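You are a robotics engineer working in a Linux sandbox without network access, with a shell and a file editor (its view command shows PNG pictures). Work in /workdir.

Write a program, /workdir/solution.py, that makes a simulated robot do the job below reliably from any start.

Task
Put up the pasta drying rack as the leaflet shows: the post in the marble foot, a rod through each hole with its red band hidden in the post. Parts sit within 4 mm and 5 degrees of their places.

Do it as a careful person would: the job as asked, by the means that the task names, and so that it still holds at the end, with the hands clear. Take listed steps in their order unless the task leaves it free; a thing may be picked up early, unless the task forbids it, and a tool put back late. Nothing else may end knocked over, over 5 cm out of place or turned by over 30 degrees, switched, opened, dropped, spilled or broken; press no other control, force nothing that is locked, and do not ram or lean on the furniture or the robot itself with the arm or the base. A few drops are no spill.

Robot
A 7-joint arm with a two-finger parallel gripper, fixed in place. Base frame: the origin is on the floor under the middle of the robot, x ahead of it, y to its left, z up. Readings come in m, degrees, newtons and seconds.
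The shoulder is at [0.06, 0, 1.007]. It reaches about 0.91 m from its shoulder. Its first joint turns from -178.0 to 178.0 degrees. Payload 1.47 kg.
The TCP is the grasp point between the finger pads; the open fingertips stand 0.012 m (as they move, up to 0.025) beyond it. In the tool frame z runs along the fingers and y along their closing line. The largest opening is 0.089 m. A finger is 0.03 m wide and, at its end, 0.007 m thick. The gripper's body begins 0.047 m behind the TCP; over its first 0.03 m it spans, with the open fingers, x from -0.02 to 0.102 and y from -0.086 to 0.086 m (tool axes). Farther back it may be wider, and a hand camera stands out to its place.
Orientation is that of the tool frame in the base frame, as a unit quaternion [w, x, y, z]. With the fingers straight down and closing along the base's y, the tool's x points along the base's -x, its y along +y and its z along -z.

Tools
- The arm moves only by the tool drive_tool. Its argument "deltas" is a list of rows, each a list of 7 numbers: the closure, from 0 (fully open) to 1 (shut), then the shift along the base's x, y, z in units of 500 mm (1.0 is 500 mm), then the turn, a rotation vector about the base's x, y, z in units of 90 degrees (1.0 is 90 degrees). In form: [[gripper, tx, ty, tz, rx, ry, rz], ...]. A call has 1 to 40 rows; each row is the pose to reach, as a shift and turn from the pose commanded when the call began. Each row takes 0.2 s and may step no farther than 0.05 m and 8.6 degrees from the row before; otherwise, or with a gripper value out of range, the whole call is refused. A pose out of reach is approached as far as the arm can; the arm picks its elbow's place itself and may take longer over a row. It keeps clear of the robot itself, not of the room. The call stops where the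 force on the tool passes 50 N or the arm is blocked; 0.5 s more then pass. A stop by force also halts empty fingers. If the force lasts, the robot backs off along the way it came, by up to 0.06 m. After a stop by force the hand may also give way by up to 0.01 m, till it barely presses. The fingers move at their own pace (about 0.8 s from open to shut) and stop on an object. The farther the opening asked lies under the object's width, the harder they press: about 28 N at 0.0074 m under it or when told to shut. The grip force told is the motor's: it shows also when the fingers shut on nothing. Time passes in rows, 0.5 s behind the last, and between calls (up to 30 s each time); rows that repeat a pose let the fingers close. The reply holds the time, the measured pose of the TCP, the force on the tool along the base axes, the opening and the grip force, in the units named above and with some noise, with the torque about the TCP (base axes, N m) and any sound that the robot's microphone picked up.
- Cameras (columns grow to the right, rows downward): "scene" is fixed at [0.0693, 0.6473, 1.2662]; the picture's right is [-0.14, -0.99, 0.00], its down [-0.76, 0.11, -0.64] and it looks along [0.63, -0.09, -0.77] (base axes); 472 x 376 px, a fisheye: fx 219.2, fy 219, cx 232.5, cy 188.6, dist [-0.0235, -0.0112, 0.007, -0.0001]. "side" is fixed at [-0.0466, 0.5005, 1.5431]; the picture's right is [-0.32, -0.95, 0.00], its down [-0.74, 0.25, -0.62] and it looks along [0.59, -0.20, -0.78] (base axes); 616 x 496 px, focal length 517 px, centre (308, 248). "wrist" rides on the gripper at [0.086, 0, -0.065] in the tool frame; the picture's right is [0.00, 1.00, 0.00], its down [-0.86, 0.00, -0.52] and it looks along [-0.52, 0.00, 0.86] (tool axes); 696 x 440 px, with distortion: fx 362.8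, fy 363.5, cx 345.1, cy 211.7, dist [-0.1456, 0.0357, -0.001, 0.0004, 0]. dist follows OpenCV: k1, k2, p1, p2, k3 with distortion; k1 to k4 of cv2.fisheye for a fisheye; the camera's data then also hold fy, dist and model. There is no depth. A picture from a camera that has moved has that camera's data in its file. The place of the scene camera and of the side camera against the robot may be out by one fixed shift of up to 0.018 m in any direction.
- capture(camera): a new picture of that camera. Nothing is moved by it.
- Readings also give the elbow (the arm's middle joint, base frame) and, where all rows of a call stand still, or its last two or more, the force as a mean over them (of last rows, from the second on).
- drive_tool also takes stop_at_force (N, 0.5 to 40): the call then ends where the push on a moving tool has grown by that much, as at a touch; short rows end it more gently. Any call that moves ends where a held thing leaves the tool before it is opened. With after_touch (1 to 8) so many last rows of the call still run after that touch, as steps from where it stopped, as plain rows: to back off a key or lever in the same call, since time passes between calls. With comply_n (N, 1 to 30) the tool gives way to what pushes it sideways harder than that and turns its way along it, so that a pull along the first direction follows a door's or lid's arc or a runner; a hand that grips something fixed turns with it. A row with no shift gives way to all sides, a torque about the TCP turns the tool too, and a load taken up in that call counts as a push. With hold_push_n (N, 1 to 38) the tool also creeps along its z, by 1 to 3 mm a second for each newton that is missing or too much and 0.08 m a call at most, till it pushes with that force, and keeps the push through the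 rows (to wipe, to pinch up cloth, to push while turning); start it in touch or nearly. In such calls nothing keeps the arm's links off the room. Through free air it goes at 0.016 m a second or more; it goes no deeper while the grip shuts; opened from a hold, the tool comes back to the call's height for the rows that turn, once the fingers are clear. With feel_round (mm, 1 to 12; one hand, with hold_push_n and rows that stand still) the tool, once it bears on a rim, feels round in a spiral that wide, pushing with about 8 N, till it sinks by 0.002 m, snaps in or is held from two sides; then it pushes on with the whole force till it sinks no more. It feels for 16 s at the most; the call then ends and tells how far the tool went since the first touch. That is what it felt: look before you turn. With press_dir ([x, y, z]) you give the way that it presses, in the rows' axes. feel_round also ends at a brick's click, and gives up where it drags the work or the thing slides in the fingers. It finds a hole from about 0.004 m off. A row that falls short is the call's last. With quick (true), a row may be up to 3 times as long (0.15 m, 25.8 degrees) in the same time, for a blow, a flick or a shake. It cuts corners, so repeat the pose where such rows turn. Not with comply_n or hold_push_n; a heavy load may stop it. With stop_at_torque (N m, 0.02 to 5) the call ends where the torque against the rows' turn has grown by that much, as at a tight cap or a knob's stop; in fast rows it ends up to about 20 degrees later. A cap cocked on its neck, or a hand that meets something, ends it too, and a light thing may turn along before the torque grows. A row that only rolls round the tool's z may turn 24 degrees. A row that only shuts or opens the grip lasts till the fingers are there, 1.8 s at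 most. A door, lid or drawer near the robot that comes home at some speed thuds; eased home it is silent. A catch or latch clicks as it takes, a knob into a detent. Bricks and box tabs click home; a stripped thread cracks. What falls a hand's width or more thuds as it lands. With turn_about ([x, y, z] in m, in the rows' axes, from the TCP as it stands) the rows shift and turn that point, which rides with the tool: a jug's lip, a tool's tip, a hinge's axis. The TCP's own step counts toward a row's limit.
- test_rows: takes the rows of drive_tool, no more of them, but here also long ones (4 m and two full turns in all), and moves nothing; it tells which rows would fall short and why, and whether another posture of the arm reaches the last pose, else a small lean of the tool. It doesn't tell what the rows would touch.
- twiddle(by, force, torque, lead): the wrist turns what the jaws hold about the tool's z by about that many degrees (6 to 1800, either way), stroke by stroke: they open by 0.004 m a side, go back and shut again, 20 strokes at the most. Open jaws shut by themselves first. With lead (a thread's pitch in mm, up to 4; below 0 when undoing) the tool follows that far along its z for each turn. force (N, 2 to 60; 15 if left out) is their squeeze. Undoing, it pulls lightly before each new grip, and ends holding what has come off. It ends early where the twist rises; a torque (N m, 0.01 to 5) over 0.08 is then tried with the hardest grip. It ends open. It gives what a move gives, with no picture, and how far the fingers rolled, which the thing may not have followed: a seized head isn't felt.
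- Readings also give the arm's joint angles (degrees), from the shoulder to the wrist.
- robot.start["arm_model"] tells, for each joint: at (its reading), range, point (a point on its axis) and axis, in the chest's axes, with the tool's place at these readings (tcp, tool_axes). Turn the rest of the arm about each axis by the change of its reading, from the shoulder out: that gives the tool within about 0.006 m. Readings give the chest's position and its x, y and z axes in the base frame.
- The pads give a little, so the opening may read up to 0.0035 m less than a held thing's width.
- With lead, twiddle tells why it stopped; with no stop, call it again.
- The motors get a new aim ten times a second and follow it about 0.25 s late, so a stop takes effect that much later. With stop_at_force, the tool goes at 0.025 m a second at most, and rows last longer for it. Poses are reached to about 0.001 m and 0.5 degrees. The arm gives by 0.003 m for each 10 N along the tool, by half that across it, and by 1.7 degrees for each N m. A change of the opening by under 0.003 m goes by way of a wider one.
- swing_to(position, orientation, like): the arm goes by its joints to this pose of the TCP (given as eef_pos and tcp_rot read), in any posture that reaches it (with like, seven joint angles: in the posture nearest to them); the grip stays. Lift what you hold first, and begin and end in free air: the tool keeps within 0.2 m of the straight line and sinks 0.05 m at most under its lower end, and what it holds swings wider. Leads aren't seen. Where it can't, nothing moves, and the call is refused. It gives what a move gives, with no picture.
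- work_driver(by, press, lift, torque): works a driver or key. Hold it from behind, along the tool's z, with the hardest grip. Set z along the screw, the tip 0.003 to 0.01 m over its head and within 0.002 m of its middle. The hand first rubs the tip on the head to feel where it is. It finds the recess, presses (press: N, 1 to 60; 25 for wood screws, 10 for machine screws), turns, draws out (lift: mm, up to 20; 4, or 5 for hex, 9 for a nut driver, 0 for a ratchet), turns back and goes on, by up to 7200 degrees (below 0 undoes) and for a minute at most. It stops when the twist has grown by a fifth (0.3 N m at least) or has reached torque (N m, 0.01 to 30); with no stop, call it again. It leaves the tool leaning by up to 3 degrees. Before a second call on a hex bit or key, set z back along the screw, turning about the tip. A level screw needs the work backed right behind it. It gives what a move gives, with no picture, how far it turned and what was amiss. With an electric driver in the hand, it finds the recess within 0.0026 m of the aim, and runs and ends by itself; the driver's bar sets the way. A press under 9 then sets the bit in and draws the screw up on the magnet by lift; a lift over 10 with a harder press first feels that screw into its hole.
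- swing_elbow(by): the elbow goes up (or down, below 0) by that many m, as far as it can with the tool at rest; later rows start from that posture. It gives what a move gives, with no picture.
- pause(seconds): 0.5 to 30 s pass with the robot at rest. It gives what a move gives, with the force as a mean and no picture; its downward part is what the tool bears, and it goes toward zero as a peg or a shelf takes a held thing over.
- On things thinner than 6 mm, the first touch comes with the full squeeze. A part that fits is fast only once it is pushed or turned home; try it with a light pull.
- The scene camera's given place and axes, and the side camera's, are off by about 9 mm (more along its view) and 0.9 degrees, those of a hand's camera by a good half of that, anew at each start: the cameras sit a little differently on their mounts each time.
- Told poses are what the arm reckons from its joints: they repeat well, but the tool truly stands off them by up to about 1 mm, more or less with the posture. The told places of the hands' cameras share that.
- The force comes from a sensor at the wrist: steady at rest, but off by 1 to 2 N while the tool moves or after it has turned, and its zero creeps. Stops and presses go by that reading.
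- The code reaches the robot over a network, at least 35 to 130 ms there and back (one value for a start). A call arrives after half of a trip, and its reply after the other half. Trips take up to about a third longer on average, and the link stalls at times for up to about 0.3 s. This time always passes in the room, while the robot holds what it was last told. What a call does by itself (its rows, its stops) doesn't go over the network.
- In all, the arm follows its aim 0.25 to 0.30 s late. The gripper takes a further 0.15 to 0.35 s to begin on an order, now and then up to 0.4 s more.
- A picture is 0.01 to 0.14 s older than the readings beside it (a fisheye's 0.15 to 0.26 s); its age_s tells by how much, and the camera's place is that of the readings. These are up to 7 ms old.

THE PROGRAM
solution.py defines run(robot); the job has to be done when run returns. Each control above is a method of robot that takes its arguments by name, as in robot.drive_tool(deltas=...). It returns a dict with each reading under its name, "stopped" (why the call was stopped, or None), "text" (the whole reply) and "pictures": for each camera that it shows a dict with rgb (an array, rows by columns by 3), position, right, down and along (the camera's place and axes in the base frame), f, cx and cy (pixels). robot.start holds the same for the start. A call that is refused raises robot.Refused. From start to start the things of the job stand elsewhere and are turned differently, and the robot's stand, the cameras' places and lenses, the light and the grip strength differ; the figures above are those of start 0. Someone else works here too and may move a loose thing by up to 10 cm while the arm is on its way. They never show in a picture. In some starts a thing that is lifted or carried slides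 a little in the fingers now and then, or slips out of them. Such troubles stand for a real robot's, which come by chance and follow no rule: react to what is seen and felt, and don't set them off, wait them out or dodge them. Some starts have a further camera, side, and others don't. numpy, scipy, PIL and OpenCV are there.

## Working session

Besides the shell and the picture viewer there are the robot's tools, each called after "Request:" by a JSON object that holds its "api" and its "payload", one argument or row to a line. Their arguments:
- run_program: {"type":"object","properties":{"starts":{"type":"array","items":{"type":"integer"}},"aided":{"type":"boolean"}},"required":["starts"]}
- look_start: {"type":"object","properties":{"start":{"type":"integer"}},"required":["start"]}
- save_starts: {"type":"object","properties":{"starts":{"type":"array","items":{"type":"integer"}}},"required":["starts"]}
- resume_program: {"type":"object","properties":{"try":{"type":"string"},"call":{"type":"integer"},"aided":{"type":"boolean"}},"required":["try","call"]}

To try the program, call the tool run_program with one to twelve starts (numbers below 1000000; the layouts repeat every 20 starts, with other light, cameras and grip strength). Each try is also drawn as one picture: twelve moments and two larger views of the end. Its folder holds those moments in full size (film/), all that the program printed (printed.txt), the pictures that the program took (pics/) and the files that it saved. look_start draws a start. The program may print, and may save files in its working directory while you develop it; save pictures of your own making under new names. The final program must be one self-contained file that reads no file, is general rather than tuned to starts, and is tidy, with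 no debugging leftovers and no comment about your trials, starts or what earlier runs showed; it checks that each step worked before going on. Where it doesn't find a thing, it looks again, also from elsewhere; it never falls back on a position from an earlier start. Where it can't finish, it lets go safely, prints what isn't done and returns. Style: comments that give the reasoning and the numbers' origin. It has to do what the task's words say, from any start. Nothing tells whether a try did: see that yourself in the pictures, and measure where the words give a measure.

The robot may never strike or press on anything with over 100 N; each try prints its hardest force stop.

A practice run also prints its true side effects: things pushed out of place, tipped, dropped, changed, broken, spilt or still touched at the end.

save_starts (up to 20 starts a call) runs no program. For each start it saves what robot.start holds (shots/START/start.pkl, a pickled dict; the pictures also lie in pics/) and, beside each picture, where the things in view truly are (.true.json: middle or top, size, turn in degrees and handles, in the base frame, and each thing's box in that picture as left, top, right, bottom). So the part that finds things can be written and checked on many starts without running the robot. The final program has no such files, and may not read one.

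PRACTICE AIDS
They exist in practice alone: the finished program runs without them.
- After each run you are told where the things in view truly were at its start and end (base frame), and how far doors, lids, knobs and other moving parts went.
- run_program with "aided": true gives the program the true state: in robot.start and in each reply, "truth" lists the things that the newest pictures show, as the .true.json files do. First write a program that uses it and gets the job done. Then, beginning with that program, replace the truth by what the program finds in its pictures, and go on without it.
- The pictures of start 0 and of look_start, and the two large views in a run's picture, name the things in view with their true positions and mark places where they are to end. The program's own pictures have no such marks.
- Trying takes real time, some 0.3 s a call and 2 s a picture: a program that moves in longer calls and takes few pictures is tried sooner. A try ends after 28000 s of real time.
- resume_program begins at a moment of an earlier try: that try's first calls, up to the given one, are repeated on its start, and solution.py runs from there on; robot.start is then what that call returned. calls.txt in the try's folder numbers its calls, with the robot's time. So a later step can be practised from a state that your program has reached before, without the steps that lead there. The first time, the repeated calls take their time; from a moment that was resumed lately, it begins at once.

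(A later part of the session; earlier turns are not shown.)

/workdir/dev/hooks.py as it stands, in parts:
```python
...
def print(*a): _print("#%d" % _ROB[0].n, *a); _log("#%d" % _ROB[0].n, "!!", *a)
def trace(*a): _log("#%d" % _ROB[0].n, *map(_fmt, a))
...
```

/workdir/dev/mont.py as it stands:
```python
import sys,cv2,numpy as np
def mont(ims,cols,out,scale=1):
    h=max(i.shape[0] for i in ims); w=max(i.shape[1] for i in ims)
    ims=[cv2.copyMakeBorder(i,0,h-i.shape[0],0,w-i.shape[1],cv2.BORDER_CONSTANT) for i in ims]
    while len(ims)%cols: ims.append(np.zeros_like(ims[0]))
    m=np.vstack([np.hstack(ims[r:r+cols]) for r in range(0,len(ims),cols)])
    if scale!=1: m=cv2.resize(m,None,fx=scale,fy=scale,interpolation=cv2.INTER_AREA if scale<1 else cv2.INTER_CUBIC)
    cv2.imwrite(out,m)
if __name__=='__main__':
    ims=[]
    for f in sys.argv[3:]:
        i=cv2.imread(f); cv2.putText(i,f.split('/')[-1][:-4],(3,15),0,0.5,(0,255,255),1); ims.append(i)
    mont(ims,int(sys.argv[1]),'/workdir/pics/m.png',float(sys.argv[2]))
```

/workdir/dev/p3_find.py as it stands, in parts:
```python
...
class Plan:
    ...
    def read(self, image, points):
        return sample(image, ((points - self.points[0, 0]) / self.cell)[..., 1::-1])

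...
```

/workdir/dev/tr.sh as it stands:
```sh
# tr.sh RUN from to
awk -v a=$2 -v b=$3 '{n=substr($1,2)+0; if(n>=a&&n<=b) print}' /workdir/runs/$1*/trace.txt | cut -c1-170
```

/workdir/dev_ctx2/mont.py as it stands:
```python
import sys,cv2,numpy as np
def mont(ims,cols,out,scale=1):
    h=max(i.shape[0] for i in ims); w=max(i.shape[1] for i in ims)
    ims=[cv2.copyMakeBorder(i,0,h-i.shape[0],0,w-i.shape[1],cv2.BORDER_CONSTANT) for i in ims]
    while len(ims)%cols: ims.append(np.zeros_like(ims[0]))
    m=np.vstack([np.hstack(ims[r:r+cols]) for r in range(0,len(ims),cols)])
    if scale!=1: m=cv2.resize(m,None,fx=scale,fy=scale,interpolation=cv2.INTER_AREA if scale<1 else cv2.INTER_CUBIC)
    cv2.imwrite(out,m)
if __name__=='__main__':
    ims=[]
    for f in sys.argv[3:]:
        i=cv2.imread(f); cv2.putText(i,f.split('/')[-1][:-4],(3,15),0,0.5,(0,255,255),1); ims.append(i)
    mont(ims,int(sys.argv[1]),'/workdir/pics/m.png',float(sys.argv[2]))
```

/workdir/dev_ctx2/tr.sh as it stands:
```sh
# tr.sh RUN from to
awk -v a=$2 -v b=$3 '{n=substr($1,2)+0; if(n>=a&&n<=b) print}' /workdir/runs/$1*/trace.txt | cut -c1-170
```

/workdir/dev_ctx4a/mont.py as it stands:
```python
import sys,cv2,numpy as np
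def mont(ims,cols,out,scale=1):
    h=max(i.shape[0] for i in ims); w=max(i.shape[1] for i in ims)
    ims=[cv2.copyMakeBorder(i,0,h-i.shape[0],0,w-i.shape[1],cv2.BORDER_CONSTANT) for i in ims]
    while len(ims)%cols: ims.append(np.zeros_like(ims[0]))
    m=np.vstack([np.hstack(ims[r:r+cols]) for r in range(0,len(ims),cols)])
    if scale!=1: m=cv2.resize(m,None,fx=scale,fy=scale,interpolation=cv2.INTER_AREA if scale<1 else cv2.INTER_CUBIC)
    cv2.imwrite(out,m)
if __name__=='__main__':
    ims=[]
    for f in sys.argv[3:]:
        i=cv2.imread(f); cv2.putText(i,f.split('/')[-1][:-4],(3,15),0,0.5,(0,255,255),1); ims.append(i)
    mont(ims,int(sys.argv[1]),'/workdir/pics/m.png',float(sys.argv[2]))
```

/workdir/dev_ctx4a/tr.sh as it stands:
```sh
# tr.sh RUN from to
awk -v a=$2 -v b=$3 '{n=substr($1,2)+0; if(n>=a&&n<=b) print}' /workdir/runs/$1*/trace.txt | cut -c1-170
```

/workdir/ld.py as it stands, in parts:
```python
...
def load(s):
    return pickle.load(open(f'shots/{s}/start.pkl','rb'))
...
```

Request:
{"api": "run_program", "payload": {
  "starts": [37,39,40,41,42,43,44,45,46,47,48,49]
}}

```text
start 37: the program ran to its end; ended at 823 s after 385 calls; force stops 0; side effects: none; picture: runs/014_start37/film.png
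truly, at the start (base frame, m): rack post middle [0.462, -0.445, 0.758], turned -90.0 degrees; drying rod middle [0.406, 0.229, 0.758], turned -65.0 degrees; drying rod middle [0.425, 0.189, 0.758], turned -65.0 degrees; drying rod middle [0.444, 0.148, 0.758], turned -65.0 degrees; drying rod middle [0.463, 0.107, 0.758], turned -65.0 degrees; drying rod middle [0.464, -0.231, 0.758], turned -77.0 degrees; drying rod middle [0.474, -0.275, 0.758], turned -77.0 degrees; drying rod middle [0.485, -0.319, 0.758], turned -77.0 degrees; drying rod middle [0.495, -0.362, 0.758], turned -77.0 degrees; marble foot middle [0.515, -0.09, 0.756], turned -90.0 degrees; rod rest middle [0.48, -0.298, 0.748], turned -77.0 degrees; rod rest middle [0.435, 0.167, 0.748], turned -65.0 degrees; leaflet middle [0.772, -0.01, 0.873], turned -98.0 degrees
truly, at the end (base frame, m): rack post middle [0.515, -0.09, 0.889], turned -90.0 degrees; drying rod middle [0.515, -0.091, 1.009], turned -23.0 degrees; drying rod middle [0.516, -0.09, 0.99], turned 135.0 degrees; drying rod middle [0.517, -0.09, 0.952], turned 90.0 degrees; drying rod middle [0.517, -0.091, 0.914], turned 45.0 degrees; drying rod middle [0.515, -0.09, 0.876], turned -180.0 degrees; drying rod middle [0.516, -0.091, 0.895], turned -157.0 degrees; drying rod middle [0.516, -0.09, 0.933], turned -113.0 degrees; drying rod middle [0.516, -0.089, 0.971], turned -68.0 degrees; marble foot middle [0.515, -0.09, 0.756], turned -90.0 degrees; rod rest middle [0.48, -0.297, 0.748], turned -77.0 degrees
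#32 Setback: the part has left the fingers.
#48 Setback: the post is no longer where it lay.
#385 The rack is up.
#385 real 1167 cpu 107 pics 70

start 39: the program ran to its end; ended at 666 s after 313 calls; force stops 0; side effects: none; picture: runs/014_start39/film.png
truly, at the start (base frame, m): rack post middle [0.462, -0.495, 0.758], turned -90.0 degrees; drying rod middle [0.475, 0.169, 0.758], turned -63.0 degrees; drying rod middle [0.495, 0.129, 0.758], turned -63.0 degrees; drying rod middle [0.515, 0.089, 0.758], turned -63.0 degrees; drying rod middle [0.536, 0.049, 0.758], turned -63.0 degrees; drying rod middle [0.455, -0.274, 0.758], turned -87.0 degrees; drying rod middle [0.458, -0.319, 0.758], turned -87.0 degrees; drying rod middle [0.46, -0.364, 0.758], turned -87.0 degrees; drying rod middle [0.463, -0.409, 0.758], turned -87.0 degrees; rod rest middle [0.459, -0.342, 0.748], turned -87.0 degrees; marble foot middle [0.515, -0.14, 0.756], turned -90.0 degrees
truly, at the end (base frame, m): rack post middle [0.515, -0.14, 0.889], turned -90.0 degrees; drying rod middle [0.516, -0.14, 1.009], turned -22.0 degrees; drying rod middle [0.516, -0.139, 0.971], turned 112.0 degrees; drying rod middle [0.517, -0.14, 0.933], turned 68.0 degrees; drying rod middle [0.515, -0.14, 0.895], turned 23.0 degrees; drying rod middle [0.516, -0.141, 0.876], turned -179.0 degrees; drying rod middle [0.516, -0.141, 0.914], turned -135.0 degrees; drying rod middle [0.516, -0.14, 0.952], turned -90.0 degrees; drying rod middle [0.515, -0.139, 0.99], turned 135.0 degrees; marble foot middle [0.515, -0.14, 0.756], turned -90.0 degrees; rod rest middle [0.459, -0.342, 0.748], turned -87.0 degrees
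#313 The rack is up.
#313 real 965 cpu 75 pics 58

start 40: the program ran to its end; ended at 829 s after 357 calls; force stops 0; side effects: none; picture: runs/014_start40/film.png
truly, at the start (base frame, m): rack post middle [0.748, 0.118, 0.758], turned -45.0 degrees; drying rod middle [0.331, 0.612, 0.758], turned -58.0 degrees; drying rod middle [0.355, 0.573, 0.758], turned -58.0 degrees; drying rod middle [0.379, 0.535, 0.758], turned -58.0 degrees; drying rod middle [0.403, 0.497, 0.758], turned -58.0 degrees; drying rod middle [0.673, 0.321, 0.758], turned -44.0 degrees; drying rod middle [0.706, 0.29, 0.758], turned -44.0 degrees; drying rod middle [0.739, 0.259, 0.758], turned -44.0 degrees; drying rod middle [0.771, 0.228, 0.758], turned -44.0 degrees
truly, at the end (base frame, m): rack post middle [0.534, 0.407, 0.889], turned -45.0 degrees; drying rod middle [0.534, 0.406, 0.99], turned 1.0 degrees; drying rod middle [0.535, 0.407, 0.952], turned -45.0 degrees; drying rod middle [0.536, 0.407, 0.914], turned -89.0 degrees; drying rod middle [0.535, 0.406, 0.876], turned -134.0 degrees; drying rod middle [0.536, 0.407, 0.895], turned -112.0 degrees; drying rod middle [0.535, 0.407, 0.933], turned -67.0 degrees; drying rod middle [0.535, 0.408, 0.971], turned -22.0 degrees; drying rod middle [0.535, 0.407, 1.009], turned 23.0 degrees; marble foot middle [0.534, 0.407, 0.756], turned -45.0 degrees; rod rest middle [0.723, 0.274, 0.748], turned -44.0 degrees
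#357 The rack is up.
#357 real 1097 cpu 71 pics 62

start 41: the program ran to its end; ended at 709 s after 325 calls; force stops 0; side effects: none; picture: runs/014_start41/film.png
truly, at the start (base frame, m): rack post middle [0.412, -0.345, 0.758], turned -90.0 degrees; drying rod middle [0.383, 0.331, 0.758], turned -69.0 degrees; drying rod middle [0.4, 0.289, 0.758], turned -69.0 degrees; drying rod middle [0.416, 0.247, 0.758], turned -69.0 degrees; drying rod middle [0.433, 0.205, 0.758], turned -69.0 degrees; drying rod middle [0.459, -0.133, 0.758], turned -84.0 degrees; drying rod middle [0.464, -0.178, 0.758], turned -84.0 degrees; drying rod middle [0.468, -0.223, 0.758], turned -84.0 degrees; drying rod middle [0.473, -0.268, 0.758], turned -84.0 degrees; marble foot middle [0.465, 0.01, 0.756], turned -90.0 degrees; rod rest middle [0.466, -0.202, 0.748], turned -84.0 degrees; leaflet middle [0.735, 0.059, 0.873], turned -96.0 degrees; rod rest middle [0.408, 0.267, 0.748], turned -69.0 degrees
truly, at the end (base frame, m): rack post middle [0.465, 0.01, 0.889], turned 90.0 degrees; drying rod middle [0.465, 0.01, 1.009], turned -22.0 degrees; drying rod middle [0.464, 0.01, 0.99], turned 135.0 degrees; drying rod middle [0.464, 0.01, 0.952], turned -90.0 degrees; drying rod middle [0.467, 0.009, 0.914], turned 45.0 degrees; drying rod middle [0.466, 0.009, 0.876], turned 0.0 degrees; drying rod middle [0.466, 0.009, 0.895], turned 23.0 degrees; drying rod middle [0.464, 0.011, 0.933], turned 68.0 degrees; drying rod middle [0.465, 0.01, 0.971], turned 112.0 degrees; marble foot middle [0.465, 0.01, 0.756], turned -90.0 degrees; rod rest middle [0.408, 0.267, 0.748], turned -69.0 degrees
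#325 The rack is up.
#325 real 1061 cpu 93 pics 61

start 42: the program ran to its end; ended at 854 s after 388 calls; force stops 0; side effects: none; picture: runs/014_start42/film.png
truly, at the start (base frame, m): rack post middle [0.462, -0.345, 0.758], turned -90.0 degrees; drying rod middle [0.48, 0.304, 0.758], turned -115.0 degrees; drying rod middle [0.461, 0.263, 0.758], turned -115.0 degrees; drying rod middle [0.441, 0.222, 0.758], turned -115.0 degrees; drying rod middle [0.422, 0.181, 0.758], turned -115.0 degrees; drying rod middle [0.401, -0.139, 0.758], turned -81.0 degrees; drying rod middle [0.408, -0.183, 0.758], turned -81.0 degrees; drying rod middle [0.415, -0.227, 0.758], turned -81.0 degrees; drying rod middle [0.422, -0.272, 0.758], turned -81.0 degrees; rod rest middle [0.451, 0.241, 0.748], turned -115.0 degrees; marble foot middle [0.515, 0.01, 0.756], turned -90.0 degrees
truly, at the end (base frame, m): rack post middle [0.515, 0.01, 0.889], turned 90.0 degrees; drying rod middle [0.516, 0.012, 0.99], turned 135.0 degrees; drying rod middle [0.515, 0.01, 0.952], turned 90.0 degrees; drying rod middle [0.516, 0.009, 0.914], turned -135.0 degrees; drying rod middle [0.516, 0.009, 0.876], turned 0.0 degrees; drying rod middle [0.516, 0.009, 0.895], turned -158.0 degrees; drying rod middle [0.516, 0.01, 0.933], turned -112.0 degrees; drying rod middle [0.516, 0.01, 0.971], turned 112.0 degrees; drying rod middle [0.515, 0.009, 1.009], turned -23.0 degrees; marble foot middle [0.515, 0.01, 0.756], turned -90.0 degrees; rod rest middle [0.451, 0.241, 0.748], turned -115.0 degrees; leaflet middle [0.77, 0.002, 0.873], turned -100.0 degrees
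#388 The rack is up.
#388 real 1165 cpu 99 pics 65

start 43: the program ran to its end; ended at 729 s after 342 calls; force stops 0; side effects: none; picture: runs/014_start43/film.png
truly, at the start (base frame, m): rack post middle [0.462, -0.545, 0.758], turned -90.0 degrees; drying rod middle [0.46, 0.121, 0.758], turned -97.0 degrees; drying rod middle [0.454, 0.077, 0.758], turned -97.0 degrees; drying rod middle [0.448, 0.032, 0.758], turned -97.0 degrees; drying rod middle [0.442, -0.013, 0.758], turned -97.0 degrees; drying rod middle [0.479, -0.313, 0.758], turned -93.0 degrees; drying rod middle [0.477, -0.358, 0.758], turned -93.0 degrees; drying rod middle [0.474, -0.403, 0.758], turned -93.0 degrees; drying rod middle [0.471, -0.448, 0.758], turned -93.0 degrees; rod rest middle [0.451, 0.053, 0.748], turned -97.0 degrees; marble foot middle [0.515, -0.19, 0.756], turned -90.0 degrees
truly, at the end (base frame, m): rack post middle [0.515, -0.19, 0.889], turned -90.0 degrees; drying rod middle [0.516, -0.19, 1.009], turned -22.0 degrees; drying rod middle [0.514, -0.191, 0.971], turned 113.0 degrees; drying rod middle [0.516, -0.19, 0.933], turned 68.0 degrees; drying rod middle [0.516, -0.19, 0.895], turned 23.0 degrees; drying rod middle [0.516, -0.191, 0.876], turned -179.0 degrees; drying rod middle [0.517, -0.191, 0.914], turned -135.0 degrees; drying rod middle [0.515, -0.19, 0.952], turned 90.0 degrees; drying rod middle [0.515, -0.191, 0.99], turned -45.0 degrees; marble foot middle [0.515, -0.19, 0.756], turned -90.0 degrees; rod rest middle [0.451, 0.053, 0.748], turned -97.0 degrees
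#342 The rack is up.
#342 real 1040 cpu 91 pics 61

start 44: the program ran to its end; ended at 779 s after 344 calls; force stops 0; side effects: none; picture: runs/014_start44/film.png
truly, at the start (base frame, m): rack post middle [0.677, 0.118, 0.758], turned -45.0 degrees; drying rod middle [0.184, 0.574, 0.758], turned -29.0 degrees; drying rod middle [0.223, 0.552, 0.758], turned -29.0 degrees; drying rod middle [0.263, 0.53, 0.758], turned -29.0 degrees; drying rod middle [0.302, 0.509, 0.758], turned -29.0 degrees; drying rod middle [0.532, 0.245, 0.758], turned -44.0 degrees; drying rod middle [0.564, 0.213, 0.758], turned -44.0 degrees; drying rod middle [0.596, 0.182, 0.758], turned -44.0 degrees; drying rod middle [0.628, 0.15, 0.758], turned -44.0 degrees; rod rest middle [0.581, 0.197, 0.748], turned -44.0 degrees
truly, at the end (base frame, m): rack post middle [0.463, 0.407, 0.889], turned -45.0 degrees; drying rod middle [0.463, 0.408, 1.009], turned 23.0 degrees; drying rod middle [0.463, 0.405, 0.971], turned -22.0 degrees; drying rod middle [0.464, 0.407, 0.933], turned -67.0 degrees; drying rod middle [0.465, 0.407, 0.895], turned -112.0 degrees; drying rod middle [0.465, 0.406, 0.876], turned 46.0 degrees; drying rod middle [0.465, 0.407, 0.914], turned -90.0 degrees; drying rod middle [0.463, 0.406, 0.952], turned -45.0 degrees; drying rod middle [0.463, 0.406, 0.99], turned 0.0 degrees; marble foot middle [0.463, 0.407, 0.756], turned -45.0 degrees; leaflet middle [0.558, 0.631, 0.873], turned -45.0 degrees; rod rest middle [0.244, 0.541, 0.748], turned -29.0 degrees
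#344 The rack is up.
#344 real 1155 cpu 77 pics 63

start 45: the program ran to its end; ended at 1147 s after 563 calls; force stops 0; side effects: none; picture: runs/014_start45/film.png
truly, at the start (base frame, m): rack post middle [0.606, 0.118, 0.758], turned -45.0 degrees; drying rod middle [0.222, 0.676, 0.758], turned -49.0 degrees; drying rod middle [0.251, 0.642, 0.758], turned -49.0 degrees; drying rod middle [0.281, 0.609, 0.758], turned -49.0 degrees; drying rod middle [0.311, 0.575, 0.758], turned -49.0 degrees; drying rod middle [0.461, 0.269, 0.758], turned -44.0 degrees; drying rod middle [0.494, 0.238, 0.758], turned -44.0 degrees; drying rod middle [0.526, 0.207, 0.758], turned -44.0 degrees; drying rod middle [0.558, 0.175, 0.758], turned -44.0 degrees; rod rest middle [0.267, 0.625, 0.748], turned -49.0 degrees; marble foot middle [0.392, 0.407, 0.756], turned -45.0 degrees
truly, at the end (base frame, m): rack post middle [0.411, 0.404, 0.889], turned -61.0 degrees; drying rod middle [0.412, 0.405, 0.99], turned -15.0 degrees; drying rod middle [0.495, 0.397, 0.858], turned -93.0 degrees; drying rod middle [0.412, 0.404, 0.933], turned -81.0 degrees; drying rod middle [0.412, 0.403, 0.895], turned -128.0 degrees; drying rod middle [0.411, 0.404, 0.876], turned 29.0 degrees; drying rod middle [0.412, 0.404, 0.914], turned -108.0 degrees; drying rod middle [0.412, 0.404, 0.952], turned -61.0 degrees; drying rod middle [0.411, 0.404, 0.971], turned 142.0 degrees; leaflet middle [0.654, 0.442, 0.873], turned -38.0 degrees; rod rest middle [0.511, 0.221, 0.748], turned -44.0 degrees; marble foot middle [0.411, 0.404, 0.756], turned -60.0 degrees
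#32 Setback: the part has left the fingers.
#255 Setback: the part has left the fingers.
#423 Setback: no rod lies where the hand can take it.
#454 Setback: no rod lies where the hand can take it.
#485 Setback: no rod lies where the hand can take it.
#516 Setback: no rod lies where the hand can take it.
#548 Setback: no rod lies where the hand can take it.
#562 Setback: no rod lies where the hand can take it.
#563 Not done: hole 8 has no rod.
#563 real 1480 cpu 127 pics 124

start 46: the program ran to its end; ended at 634 s after 288 calls; force stops 0; side effects: none; picture: runs/014_start46/film.png
truly, at the start (base frame, m): rack post middle [0.677, 0.189, 0.758], turned -45.0 degrees; drying rod middle [0.214, 0.658, 0.758], turned -32.0 degrees; drying rod middle [0.252, 0.634, 0.758], turned -32.0 degrees; drying rod middle [0.29, 0.61, 0.758], turned -32.0 degrees; drying rod middle [0.328, 0.586, 0.758], turned -32.0 degrees; drying rod middle [0.54, 0.353, 0.758], turned -35.0 degrees; drying rod middle [0.577, 0.327, 0.758], turned -35.0 degrees; drying rod middle [0.614, 0.301, 0.758], turned -35.0 degrees; drying rod middle [0.65, 0.275, 0.758], turned -35.0 degrees; rod rest middle [0.272, 0.621, 0.748], turned -32.0 degrees
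truly, at the end (base frame, m): rack post middle [0.463, 0.478, 0.889], turned -45.0 degrees; drying rod middle [0.463, 0.479, 1.009], turned 23.0 degrees; drying rod middle [0.464, 0.478, 0.971], turned -22.0 degrees; drying rod middle [0.463, 0.478, 0.933], turned -67.0 degrees; drying rod middle [0.463, 0.478, 0.895], turned -112.0 degrees; drying rod middle [0.464, 0.477, 0.876], turned 45.0 degrees; drying rod middle [0.464, 0.478, 0.914], turned -90.0 degrees; drying rod middle [0.464, 0.478, 0.952], turned -45.0 degrees; drying rod middle [0.463, 0.478, 0.99], turned 1.0 degrees; marble foot middle [0.463, 0.477, 0.756], turned -45.0 degrees; rod rest middle [0.596, 0.314, 0.748], turned -35.0 degrees
#288 The rack is up.
#288 real 881 cpu 64 pics 55

start 47: the program ran to its end; ended at 784 s after 358 calls; force stops 0; side effects: none; picture: runs/014_start47/film.png
truly, at the start (base frame, m): rack post middle [0.462, -0.545, 0.758], turned -90.0 degrees; drying rod middle [0.494, 0.134, 0.758], turned -61.0 degrees; drying rod middle [0.516, 0.095, 0.758], turned -61.0 degrees; drying rod middle [0.538, 0.056, 0.758], turned -61.0 degrees; drying rod middle [0.56, 0.017, 0.758], turned -61.0 degrees; drying rod middle [0.493, -0.348, 0.758], turned -88.0 degrees; drying rod middle [0.495, -0.393, 0.758], turned -88.0 degrees; drying rod middle [0.497, -0.438, 0.758], turned -88.0 degrees; drying rod middle [0.499, -0.483, 0.758], turned -88.0 degrees; rod rest middle [0.527, 0.075, 0.748], turned -61.0 degrees; marble foot middle [0.515, -0.19, 0.756], turned -90.0 degrees
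truly, at the end (base frame, m): rack post middle [0.515, -0.19, 0.889], turned -90.0 degrees; drying rod middle [0.515, -0.191, 1.009], turned -22.0 degrees; drying rod middle [0.516, -0.19, 0.971], turned 113.0 degrees; drying rod middle [0.516, -0.191, 0.933], turned 68.0 degrees; drying rod middle [0.516, -0.191, 0.895], turned 23.0 degrees; drying rod middle [0.515, -0.19, 0.876], turned -180.0 degrees; drying rod middle [0.516, -0.19, 0.914], turned -134.0 degrees; drying rod middle [0.516, -0.19, 0.952], turned -89.0 degrees; drying rod middle [0.515, -0.191, 0.99], turned -44.0 degrees; marble foot middle [0.515, -0.19, 0.756], turned -90.0 degrees; rod rest middle [0.527, 0.075, 0.748], turned -61.0 degrees
#358 The rack is up.
#358 real 1133 cpu 95 pics 63

start 48: the program ran to its end; ended at 685 s after 327 calls; force stops 0; side effects: none; picture: runs/014_start48/film.png
truly, at the start (base frame, m): rack post middle [0.462, -0.395, 0.758], turned -90.0 degrees; drying rod middle [0.41, 0.246, 0.758], turned -96.0 degrees; drying rod middle [0.405, 0.202, 0.758], turned -96.0 degrees; drying rod middle [0.4, 0.157, 0.758], turned -96.0 degrees; drying rod middle [0.396, 0.112, 0.758], turned -96.0 degrees; drying rod middle [0.408, -0.197, 0.758], turned -88.0 degrees; drying rod middle [0.41, -0.242, 0.758], turned -88.0 degrees; drying rod middle [0.412, -0.286, 0.758], turned -88.0 degrees; drying rod middle [0.413, -0.331, 0.758], turned -88.0 degrees; marble foot middle [0.515, -0.04, 0.756], turned -90.0 degrees; leaflet middle [0.761, -0.036, 0.873], turned -102.0 degrees; rod rest middle [0.411, -0.265, 0.748], turned -88.0 degrees; rod rest middle [0.403, 0.178, 0.748], turned -96.0 degrees
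truly, at the end (base frame, m): rack post middle [0.515, -0.04, 0.889], turned 90.0 degrees; drying rod middle [0.516, -0.039, 0.99], turned 135.0 degrees; drying rod middle [0.517, -0.04, 0.952], turned 90.0 degrees; drying rod middle [0.516, -0.04, 0.914], turned -135.0 degrees; drying rod middle [0.515, -0.04, 0.876], turned 0.0 degrees; drying rod middle [0.516, -0.041, 0.895], turned -157.0 degrees; drying rod middle [0.516, -0.04, 0.933], turned 68.0 degrees; drying rod middle [0.516, -0.04, 0.971], turned -67.0 degrees; drying rod middle [0.515, -0.041, 1.009], turned -22.0 degrees; marble foot middle [0.515, -0.04, 0.756], turned -90.0 degrees; rod rest middle [0.411, -0.265, 0.748], turned -88.0 degrees; leaflet middle [0.761, -0.036, 0.873], turned -102.0 degrees
#124 Setback: the part has left the fingers.
#327 The rack is up.
#327 real 1064 cpu 100 pics 63

start 49: the program ran to its end; ended at 772 s after 359 calls; force stops 0; side effects: none; picture: runs/014_start49/film.png
truly, at the start (base frame, m): rack post middle [0.748, 0.118, 0.758], turned -45.0 degrees; drying rod middle [0.267, 0.569, 0.758], turned -44.0 degrees; drying rod middle [0.299, 0.538, 0.758], turned -44.0 degrees; drying rod middle [0.331, 0.507, 0.758], turned -44.0 degrees; drying rod middle [0.364, 0.475, 0.758], turned -44.0 degrees; drying rod middle [0.619, 0.312, 0.758], turned -44.0 degrees; drying rod middle [0.652, 0.281, 0.758], turned -44.0 degrees; drying rod middle [0.684, 0.25, 0.758], turned -44.0 degrees; drying rod middle [0.717, 0.218, 0.758], turned -44.0 degrees; marble foot middle [0.534, 0.407, 0.756], turned -45.0 degrees; rod rest middle [0.316, 0.521, 0.748], turned -44.0 degrees; rod rest middle [0.669, 0.264, 0.748], turned -44.0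 degrees
truly, at the end (base frame, m): rack post middle [0.534, 0.407, 0.889], turned -45.0 degrees; drying rod middle [0.534, 0.406, 1.009], turned 23.0 degrees; drying rod middle [0.534, 0.407, 0.971], turned -22.0 degrees; drying rod middle [0.534, 0.406, 0.933], turned -67.0 degrees; drying rod middle [0.535, 0.406, 0.895], turned -112.0 degrees; drying rod middle [0.534, 0.407, 0.876], turned -134.0 degrees; drying rod middle [0.535, 0.407, 0.914], turned -90.0 degrees; drying rod middle [0.535, 0.408, 0.952], turned -44.0 degrees; drying rod middle [0.534, 0.408, 0.99], turned 0.0 degrees; marble foot middle [0.534, 0.407, 0.756], turned -45.0 degrees; rod rest middle [0.316, 0.522, 0.748], turned -44.0 degrees; leaflet middle [0.746, 0.564, 0.873], turned -41.0 degrees
#117 Setback: the part has left the fingers.
#202 Setback: the rod is no longer where it lay.
#359 The rack is up.
#359 real 1114 cpu 82 pics 69
```

```bash
cd /workdir; cp -r dev dev_ctx5a; sh dev/tr.sh 014_start45 0 75; echo ...; sh dev/tr.sh 014_start45 240 300
```

```text
#1 travel [-25 0] 0.09 [55 -4 -35 76 1 114 -148] 1
#4 travel [-25 0] 0.06 [47 14 7 53 2 119 -150] 1
#7 survey <386.1 409.6 773.4 | -0.00 -0.00 45.16> <481.2 499.7 740.0 | 0.00 0.00 43.47> 8 [0.603 0.1115 0.7604]
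#7 travel [-30 0] 0.14 [48 -13 11 134 -9 46 -135] 1
#10 travel [-90 0] 0.17 [87 23 -15 95 -20 73 -60] 1
#13 travel [-170 0] 0.07 [46 -12 1 131 7 39 -17] 1
#16 travel [95 0] 0.16 [22 27 7 89 21 78 55] 1
#19 travel [40 0] 0.16 [62 33 -5 80 -7 83 147] 1
#22 mount <-0.5 5.8 7.8 | 0.15 0.08 -0.03> [0 -0.02 0.01 0.01 -0.01 -0.01 -0] <392.7 406.4 771.7 | -0.00 0.00 44.97> [1 0.92 0.95 0.97 0.92 0.97 0.95 0.91 0.9]
#22 travel [45.19 0] 0.05 [33 4 -28 108 2 67 128] 1
#25 post [0.6064 0.1181 0.7576] 0.984
#26 travel [0.115 -35] 1.8 [25 58 -13 53 -5 100 150] 1
#29 post <0.8 0.8 -0.5 | -0.03 0.44 -0.05> 99 0.9899
#32 stopped: stopped in row 8: the held thing left the tool [0.1, 0.1, 0.0]
#32 !! Setback: the part has left the fingers.
#35 travel [25 0] 0.07 [53 13 -6 54 -2 119 150] 1
#38 travel [25 0] 0 [51 13 -3 54 -3 119 150] 1
#41 travel [25 0] 0.04 [32 14 -22 54 1 119 147] 1
#44 survey <392.7 406.3 772.0 | -0.00 0.00 45.34> <481.2 499.7 740.0 | 0.00 0.00 43.47> 8 [0.6042 0.1198 0.7574]
#44 travel [44.26 0] 0.09 [7 4 -1 108 0 67 131] 1
#47 post [0.6037 0.1206 0.7576] 0.994
#48 travel [0.115 -35] 1.49 [27 57 -15 53 -3 100 150] 1
#51 post <0.7 0.5 0.3 | -0.14 0.38 -0.02> 93 1
#54 travel 180 1.32 [101 -9 -53 137 85 14 84] 2
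#60 held <0.6 0.1 -0.7 | 0.15 -0.66 -0.16> 48 1 0.0355
#62 stopped: stopped in row 22: limit [0.7, 0.5, -0.8]
#67 stopped: stopped in row 16: limit [0.8, -0.2, 0.4]
#67 touch 0.0029 sunk 0.0234 [0.8 -0.2 0.4]
#69 travel [45 0] 0.2 [36 -14 -5 110 17 75 111] 2
#73 travel [-44.95 0] 0.39 [63 -14 7 110 -16 75 -112] 1
...
#240 travel [69.85 0] 0.15 [-27 6 58 89 14 86 89] 2
#241 REFUSED swing_to it found no way there; nothing moved [ -4 -33  48 131  31  54 162] [-13 -39  50 123  39  74 158]
#241 travel [69.85 0] 0.15 [-3 4 32 89 17 87 87] 2
#245 post <-0.0 0.0 -0.1 | -0.01 -0.02 -0.18> [392.5 406.7 771.9] 112 0.8571
#245    sits 4 [0.0652 0.2058 -0.8111] -0.107 61 0.9344
#245 costs [0.096 1.095 1.389 1.155 1.712 2.587]
#245 travel [-0.05 20 0 1] 0.49 [85 29 -7 105 -16 30 -129] 2
#249 rod <0.9 2.7 1.6 | -0.26 0.44 0.00> 0.7569 65 1
#252 travel [180 0.4] 0.44 [30 -27 -12 132 10 61 127] 2
#255 stopped: the held thing left the tool [-1.9, -0.3, 1.4]
#255 SOUND heard thud
#255 !! Setback: the part has left the fingers.
#258 travel [-45.01 0] 0.18 [62 -14 7 110 -16 75 -112] 1
#261 travel [45.2 0] 0.39 [38 -14 -7 110 16 75 112] 1
#264 post <1.5 2.0 -0.4 | -0.29 0.13 0.17> [392.9 404.3 771.5] 208 0.1442
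#264 travel [25 0] 0.09 [53 13 -6 54 -2 119 150] 1
#267 travel [44.99 0] 0.11 [46 -13 -15 109 14 74 114] 1
#270 travel [-44.82 0] 0.4 [62 -13 6 109 -17 75 -112] 1
#273 post <-3.0 -2.0 -0.4 | 0.08 -0.15 -0.00> [410.9 403.7 771.6] 198 0.7828
#273    sits 0 [-0.2452 -0.0303 -8.357] -0.0084 98 1
#273    sits 1 [-0.2188 0.1956 -4.288] -0.033 106 0.9245
#273    sits 2 [-0.2417 0.1945 2.869] -0.1386 97 0.8247
#273    sits 3 [-0.1648 -0.5675 4.756] -0.0373 89 0.9101
#273    sits 4 [-0.0677 0.107 9.064] -0.2058 111 0.8649
#273 travel [-25 0] 0.1 [47 15 5 51 2 120 -149] 1
#276 travel [-25 0] 0.05 [18 15 1 51 3 120 -150] 1
#279 travel [-25 0] 0.1 [68 15 20 51 -1 120 -147] 1
#282 travel [-25 0] 0.08 [53 -26 0 96 4 116 -149] 1
#285 travel [-25 15] 0.56 [28 12 -3 65 -3 96 -144] 1
#288 travel [-25 15] 0.59 [73 13 26 65 -10 96 -140] 1
#291 travel [-25 0] 0.12 [16 4 -22 66 5 116 -152] 1
#294 travel [-25 0] 0.1 [66 5 43 66 0 116 -147] 1
#297 survey <409.3 400.5 772.0 | 0.00 -0.00 0.00> <481.2 499.7 740.0 | 0.00 0.00 43.47> 2 [0.411 0.404 0.8886]
#297 travel [-34.39 0] 0.09 [53 -19 10 115 -12 70 -127] 1
#300 post <-0.1 0.3 -0.3 | -0.04 -0.01 0.11> [411.1 403.4 771.3] 78 0.7692
#300    sits 0 [0.006 -0.4973 -7.906] 0.204 50 1
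#300 travel [180 [-0.105 20] 0] 0.42 [71 36 -7 66 -11 89 -51] 1
```

View /workdir/runs/014_start45/film.png

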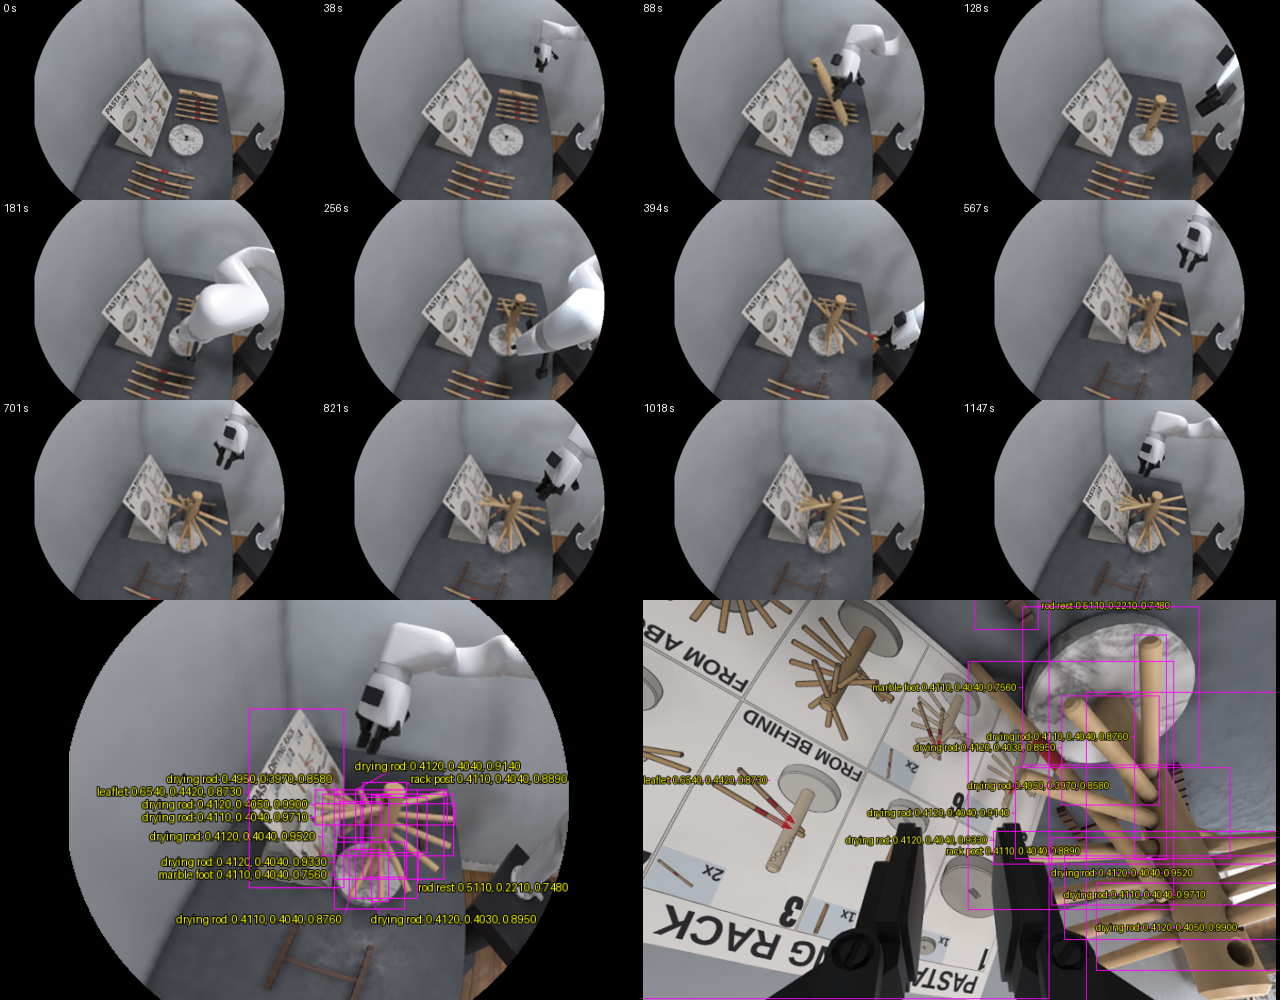

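```bash
cd /workdir; d=runs/014_start45; awk '/^#25[0-6] /{p=1} /^#257 /{p=0} p' $d/texts.txt | grep -v -E "^(chest|elbow)" | cut -c1-330; ls $d/film; python3 - <<'EOF'
import json,glob
for f in sorted(glob.glob('/workdir/shots/5/pics/*.true.json')):
    for t in json.load(open(f))['things']:
        if t['name'] in('leaflet','marble foot'): print(f,t)
EOF
```

```text
#250 drive_tool {'stop_at_force': 6}
time_s: 542.9
eef_pos: [0.2104, 0.6067, 0.7737]
tcp_rot: [0.164, -0.349, 0.921, 0.061]
wrist_force: [-0.4, 0.2, 0.8]
moment: [0.03, 0.01, 0.01]
finger_gap: 0.0237
grip_force: 0.0
joint angles: [83.3, 36.2, -6.1, 105.9, -22.1, 23.4, -123.3]
joints allow a turn about the tool's z of: [350.0, -70.0]
#251 drive_tool {}
time_s: 544.6
eef_pos: [0.2108, 0.6063, 0.7736]
tcp_rot: [0.164, -0.349, 0.921, 0.061]
wrist_force: [0.3, -0.6, 0.1]
mean force: [-0.06, -0.18, 0.34]
moment: [0.03, -0.03, -0.01]
finger_gap: 0.0115
grip_force: 21.8
joint angles: [83.3, 36.2, -6.1, 105.9, -22.1, 23.4, -123.3]
joints allow a turn about the tool's z of: [350.0, -70.0]
#252 drive_tool {}
time_s: 546.8
eef_pos: [0.2103, 0.6065, 0.8338]
tcp_rot: [0.164, -0.349, 0.921, 0.061]
wrist_force: [0.0, -0.4, -0.5]
moment: [0.06, -0.01, 0.02]
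finger_gap: 0.0115
grip_force: 11.4
joint angles: [83.3, 29.3, -5.4, 105.9, -19.2, 30.2, -127.1]
joints allow a turn about the tool's z of: [350.0, -60.0]
#253 swing_to {'position': [0.34083012634392673, 0.5278228110406976, 0.9950101553314714], 'orientation': [0.11569422892771292, 0.2095502207469949, 0.9599317569504963, 0.1457208714482629], 'like': [79.64906356273343, 10.549854657192398, -16.177767002416125, 106.63363126768107, -8.584864975763006, 43.97326615300777, -85.9878714608
time_s: 549.1
eef_pos: [0.3409, 0.5283, 0.9948]
tcp_rot: [0.116, 0.209, 0.96, 0.145]
wrist_force: [-0.6, 0.6, -0.6]
moment: [0.09, -0.02, 0.05]
finger_gap: 0.012
grip_force: 22.1
joint angles: [77.5, 10.6, -13.9, 106.5, -9.2, 44.1, -85.6]
#254 swing_to {'position': [0.40632815059487287, 0.40001449032970343, 1.1211509513495108], 'orientation': [-0.05550588432858043, 0.6768573344063522, 0.7089951060590758, 0.19002417017187437], 'like': [75.99812712546688, -8.200290685615204, -26.955534004832252, 107.36726253536214, 2.0302700484739873, 57.746532306015546, -44.875742
time_s: 550.8
eef_pos: [0.4036, 0.4029, 1.1208]
tcp_rot: [-0.067, 0.677, 0.707, 0.192]
wrist_force: [-3.2, 4.3, -1.0]
moment: [0.69, 0.37, 0.14]
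finger_gap: 0.012
grip_force: 22.2
joint angles: [75.2, -8.3, -26.3, 107.8, 3.8, 57.2, -45.5]
#255 swing_to {'position': [0.4139708142027986, 0.2607952306581471, 1.208920895383395], 'orientation': [-0.2889286005766146, 0.9031740393149176, 0.2984362285958228, 0.10831775449074177], 'like': [72.34719068820031, -26.950436028422807, -37.73330100724838, 108.1008938030432, 12.64540507271098, 71.51979845902332, -3.76361438250819
time_s: 552.4
eef_pos: [0.4147, 0.3014, 1.186]
tcp_rot: [-0.222, 0.876, 0.412, 0.118]
wrist_force: [-1.9, -0.3, 1.4]
moment: [-0.06, -0.26, -0.19]
finger_gap: 0.0
grip_force: 17.8
joint angles: [71.7, -18.4, -34.3, 104.7, 12.3, 71.9, -15.2]
heard: thud
stopped: the held thing left the tool; the commanded pose is now the measured one
#256 pause {'seconds': 0.5}
time_s: 553.6
eef_pos: [0.4173, 0.2997, 1.188]
tcp_rot: [-0.219, 0.876, 0.412, 0.119]
wrist_force: [-0.8, -0.1, 0.4]
mean force: [-0.7, 0.04, 0.34]
moment: [0.0, -0.13, -0.05]
finger_gap: 0.0
grip_force: 18.7
joint angles: [71.6, -18.3, -34.5, 104.1, 12.1, 72.3, -15.5]
00_0s.png
01_38s.png
02_88s.png
03_128s.png
04_181s.png
05_256s.png
06_394s.png
07_567s.png
08_701s.png
09_821s.png
10_1018s.png
11_1147s.png
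```

```bash
cd /workdir; d=runs/014_start45; python3 dev/mont.py 2 1.5 $d/film/00_0s.png $d/film/06_394s.png $d/film/07_567s.png $d/film/11_1147s.png; python3 - <<'EOF'
import re,glob
for d in sorted(glob.glob('/workdir/runs/014*')):
    t=open(d+'/texts.txt').read(); out=[]
    for b in re.split(r'\n(?=#\d+ )',t):
        n=int(b.split()[0][1:]); g=float(re.search(r'finger_gap: (\S+)',b)[1]); f=float(re.search(r'grip_force: (\S+)',b)[1])
        if 0.009<g<0.0125 or 0.033<g<0.037: out.append((n,b.split()[1][:2],f))
    import numpy as np
    m=np.median([o[2] for o in out])
    print(d[-7:],m,[o for o in out if o[2]<0.85*m and (o[1]!='dr' or not 0.3<o[2]/m<0.45)][:14])
    print('    ',[ (l.split()[0],l.split('|')[1].split()[1]) for l in open(d+'/trace.txt') if ' held <' in l and abs(float(l.split('|')[1].split()[1]))>1.5])
EOF
```

```text
start37 27.8 [(32, 'dr', 2.0), (233, 'dr', 8.1), (234, 'dr', 7.8), (235, 'dr', 7.9), (335, 'dr', 8.1), (337, 'dr', 7.9)]
     [('#101', '-1.87'), ('#140', '-1.52'), ('#205', '-1.55'), ('#351', '-4.90')]
start39 27.9 [(113, 'dr', 5.9), (114, 'dr', 5.0), (115, 'dr', 5.1), (180, 'dr', 4.9), (181, 'dr', 5.5), (182, 'dr', 5.1), (190, 'dr', 6.4), (191, 'dr', 6.9), (192, 'dr', 7.0), (277, 'dr', 5.0), (278, 'dr', 5.2), (279, 'dr', 5.2)]
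     []
start40 22.9 [(251, 'dr', 6.4), (252, 'dr', 6.6), (253, 'dr', 6.5), (334, 'dr', 6.4), (335, 'dr', 6.6), (344, 'dr', 5.7), (345, 'dr', 6.3), (346, 'dr', 5.7)]
     []
start41 27.8 []
     []
start42 27.8 [(94, 'dr', 8.2), (105, 'dr', 7.8), (106, 'dr', 7.4), (107, 'dr', 6.8), (170, 'dr', 7.1), (171, 'dr', 8.3), (172, 'dr', 8.3), (301, 'dr', 8.2), (311, 'dr', 7.5), (312, 'dr', 7.7), (313, 'dr', 7.1), (381, 'dr', 7.8), (382, 'dr', 7.8), (383, 'dr', 7.4)]
     [('#66', '-10.44'), ('#75', '-2.79'), ('#125', '-1.57'), ('#273', '-2.52')]
start43 27.9 []
     []
start44 19.9 [(242, 'dr', 5.4), (243, 'dr', 5.1), (244, 'dr', 5.3), (287, 'dr', 5.8), (288, 'dr', 5.5)]
     [('#268', '-2.46')]
start45 21.9 [(131, 'dr', 3.6), (132, 'dr', 3.7), (133, 'dr', 3.8), (252, 'dr', 11.4), (317, 'dr', 6.1), (318, 'dr', 5.4), (319, 'dr', 6.1), (331, 'dr', 5.8), (332, 'dr', 5.0), (333, 'dr', 5.3), (345, 'dr', 5.8), (346, 'dr', 6.1), (347, 'dr', 5.5), (359, 'dr', 6.2)]
     [('#379', '-1.84'), ('#408', '-2.77')]
start46 27.9 [(85, 'dr', 4.9), (86, 'dr', 5.4), (87, 'dr', 5.3)]
     []
start47 27.8 [(94, 'dr', 4.9), (95, 'dr', 4.9), (96, 'dr', 4.9), (160, 'dr', 5.6), (161, 'dr', 5.5), (162, 'dr', 5.2), (204, 'dr', 4.8), (205, 'dr', 5.1), (206, 'dr', 4.6), (292, 'dr', 4.7), (293, 'dr', 5.4), (294, 'dr', 4.9), (302, 'dr', 6.7), (303, 'dr', 7.1)]
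     [('#283', '-2.56'), ('#337', '-3.36')]
start48 27.9 []
     [('#99', '-3.86'), ('#220', '-4.90'), ('#232', '-4.96')]
start49 26.9 [(280, 'dr', 12.7), (281, 'dr', 12.6), (282, 'dr', 12.4)]
     [('#69', '-3.19'), ('#94', '-6.78'), ('#298', '-4.90')]
```

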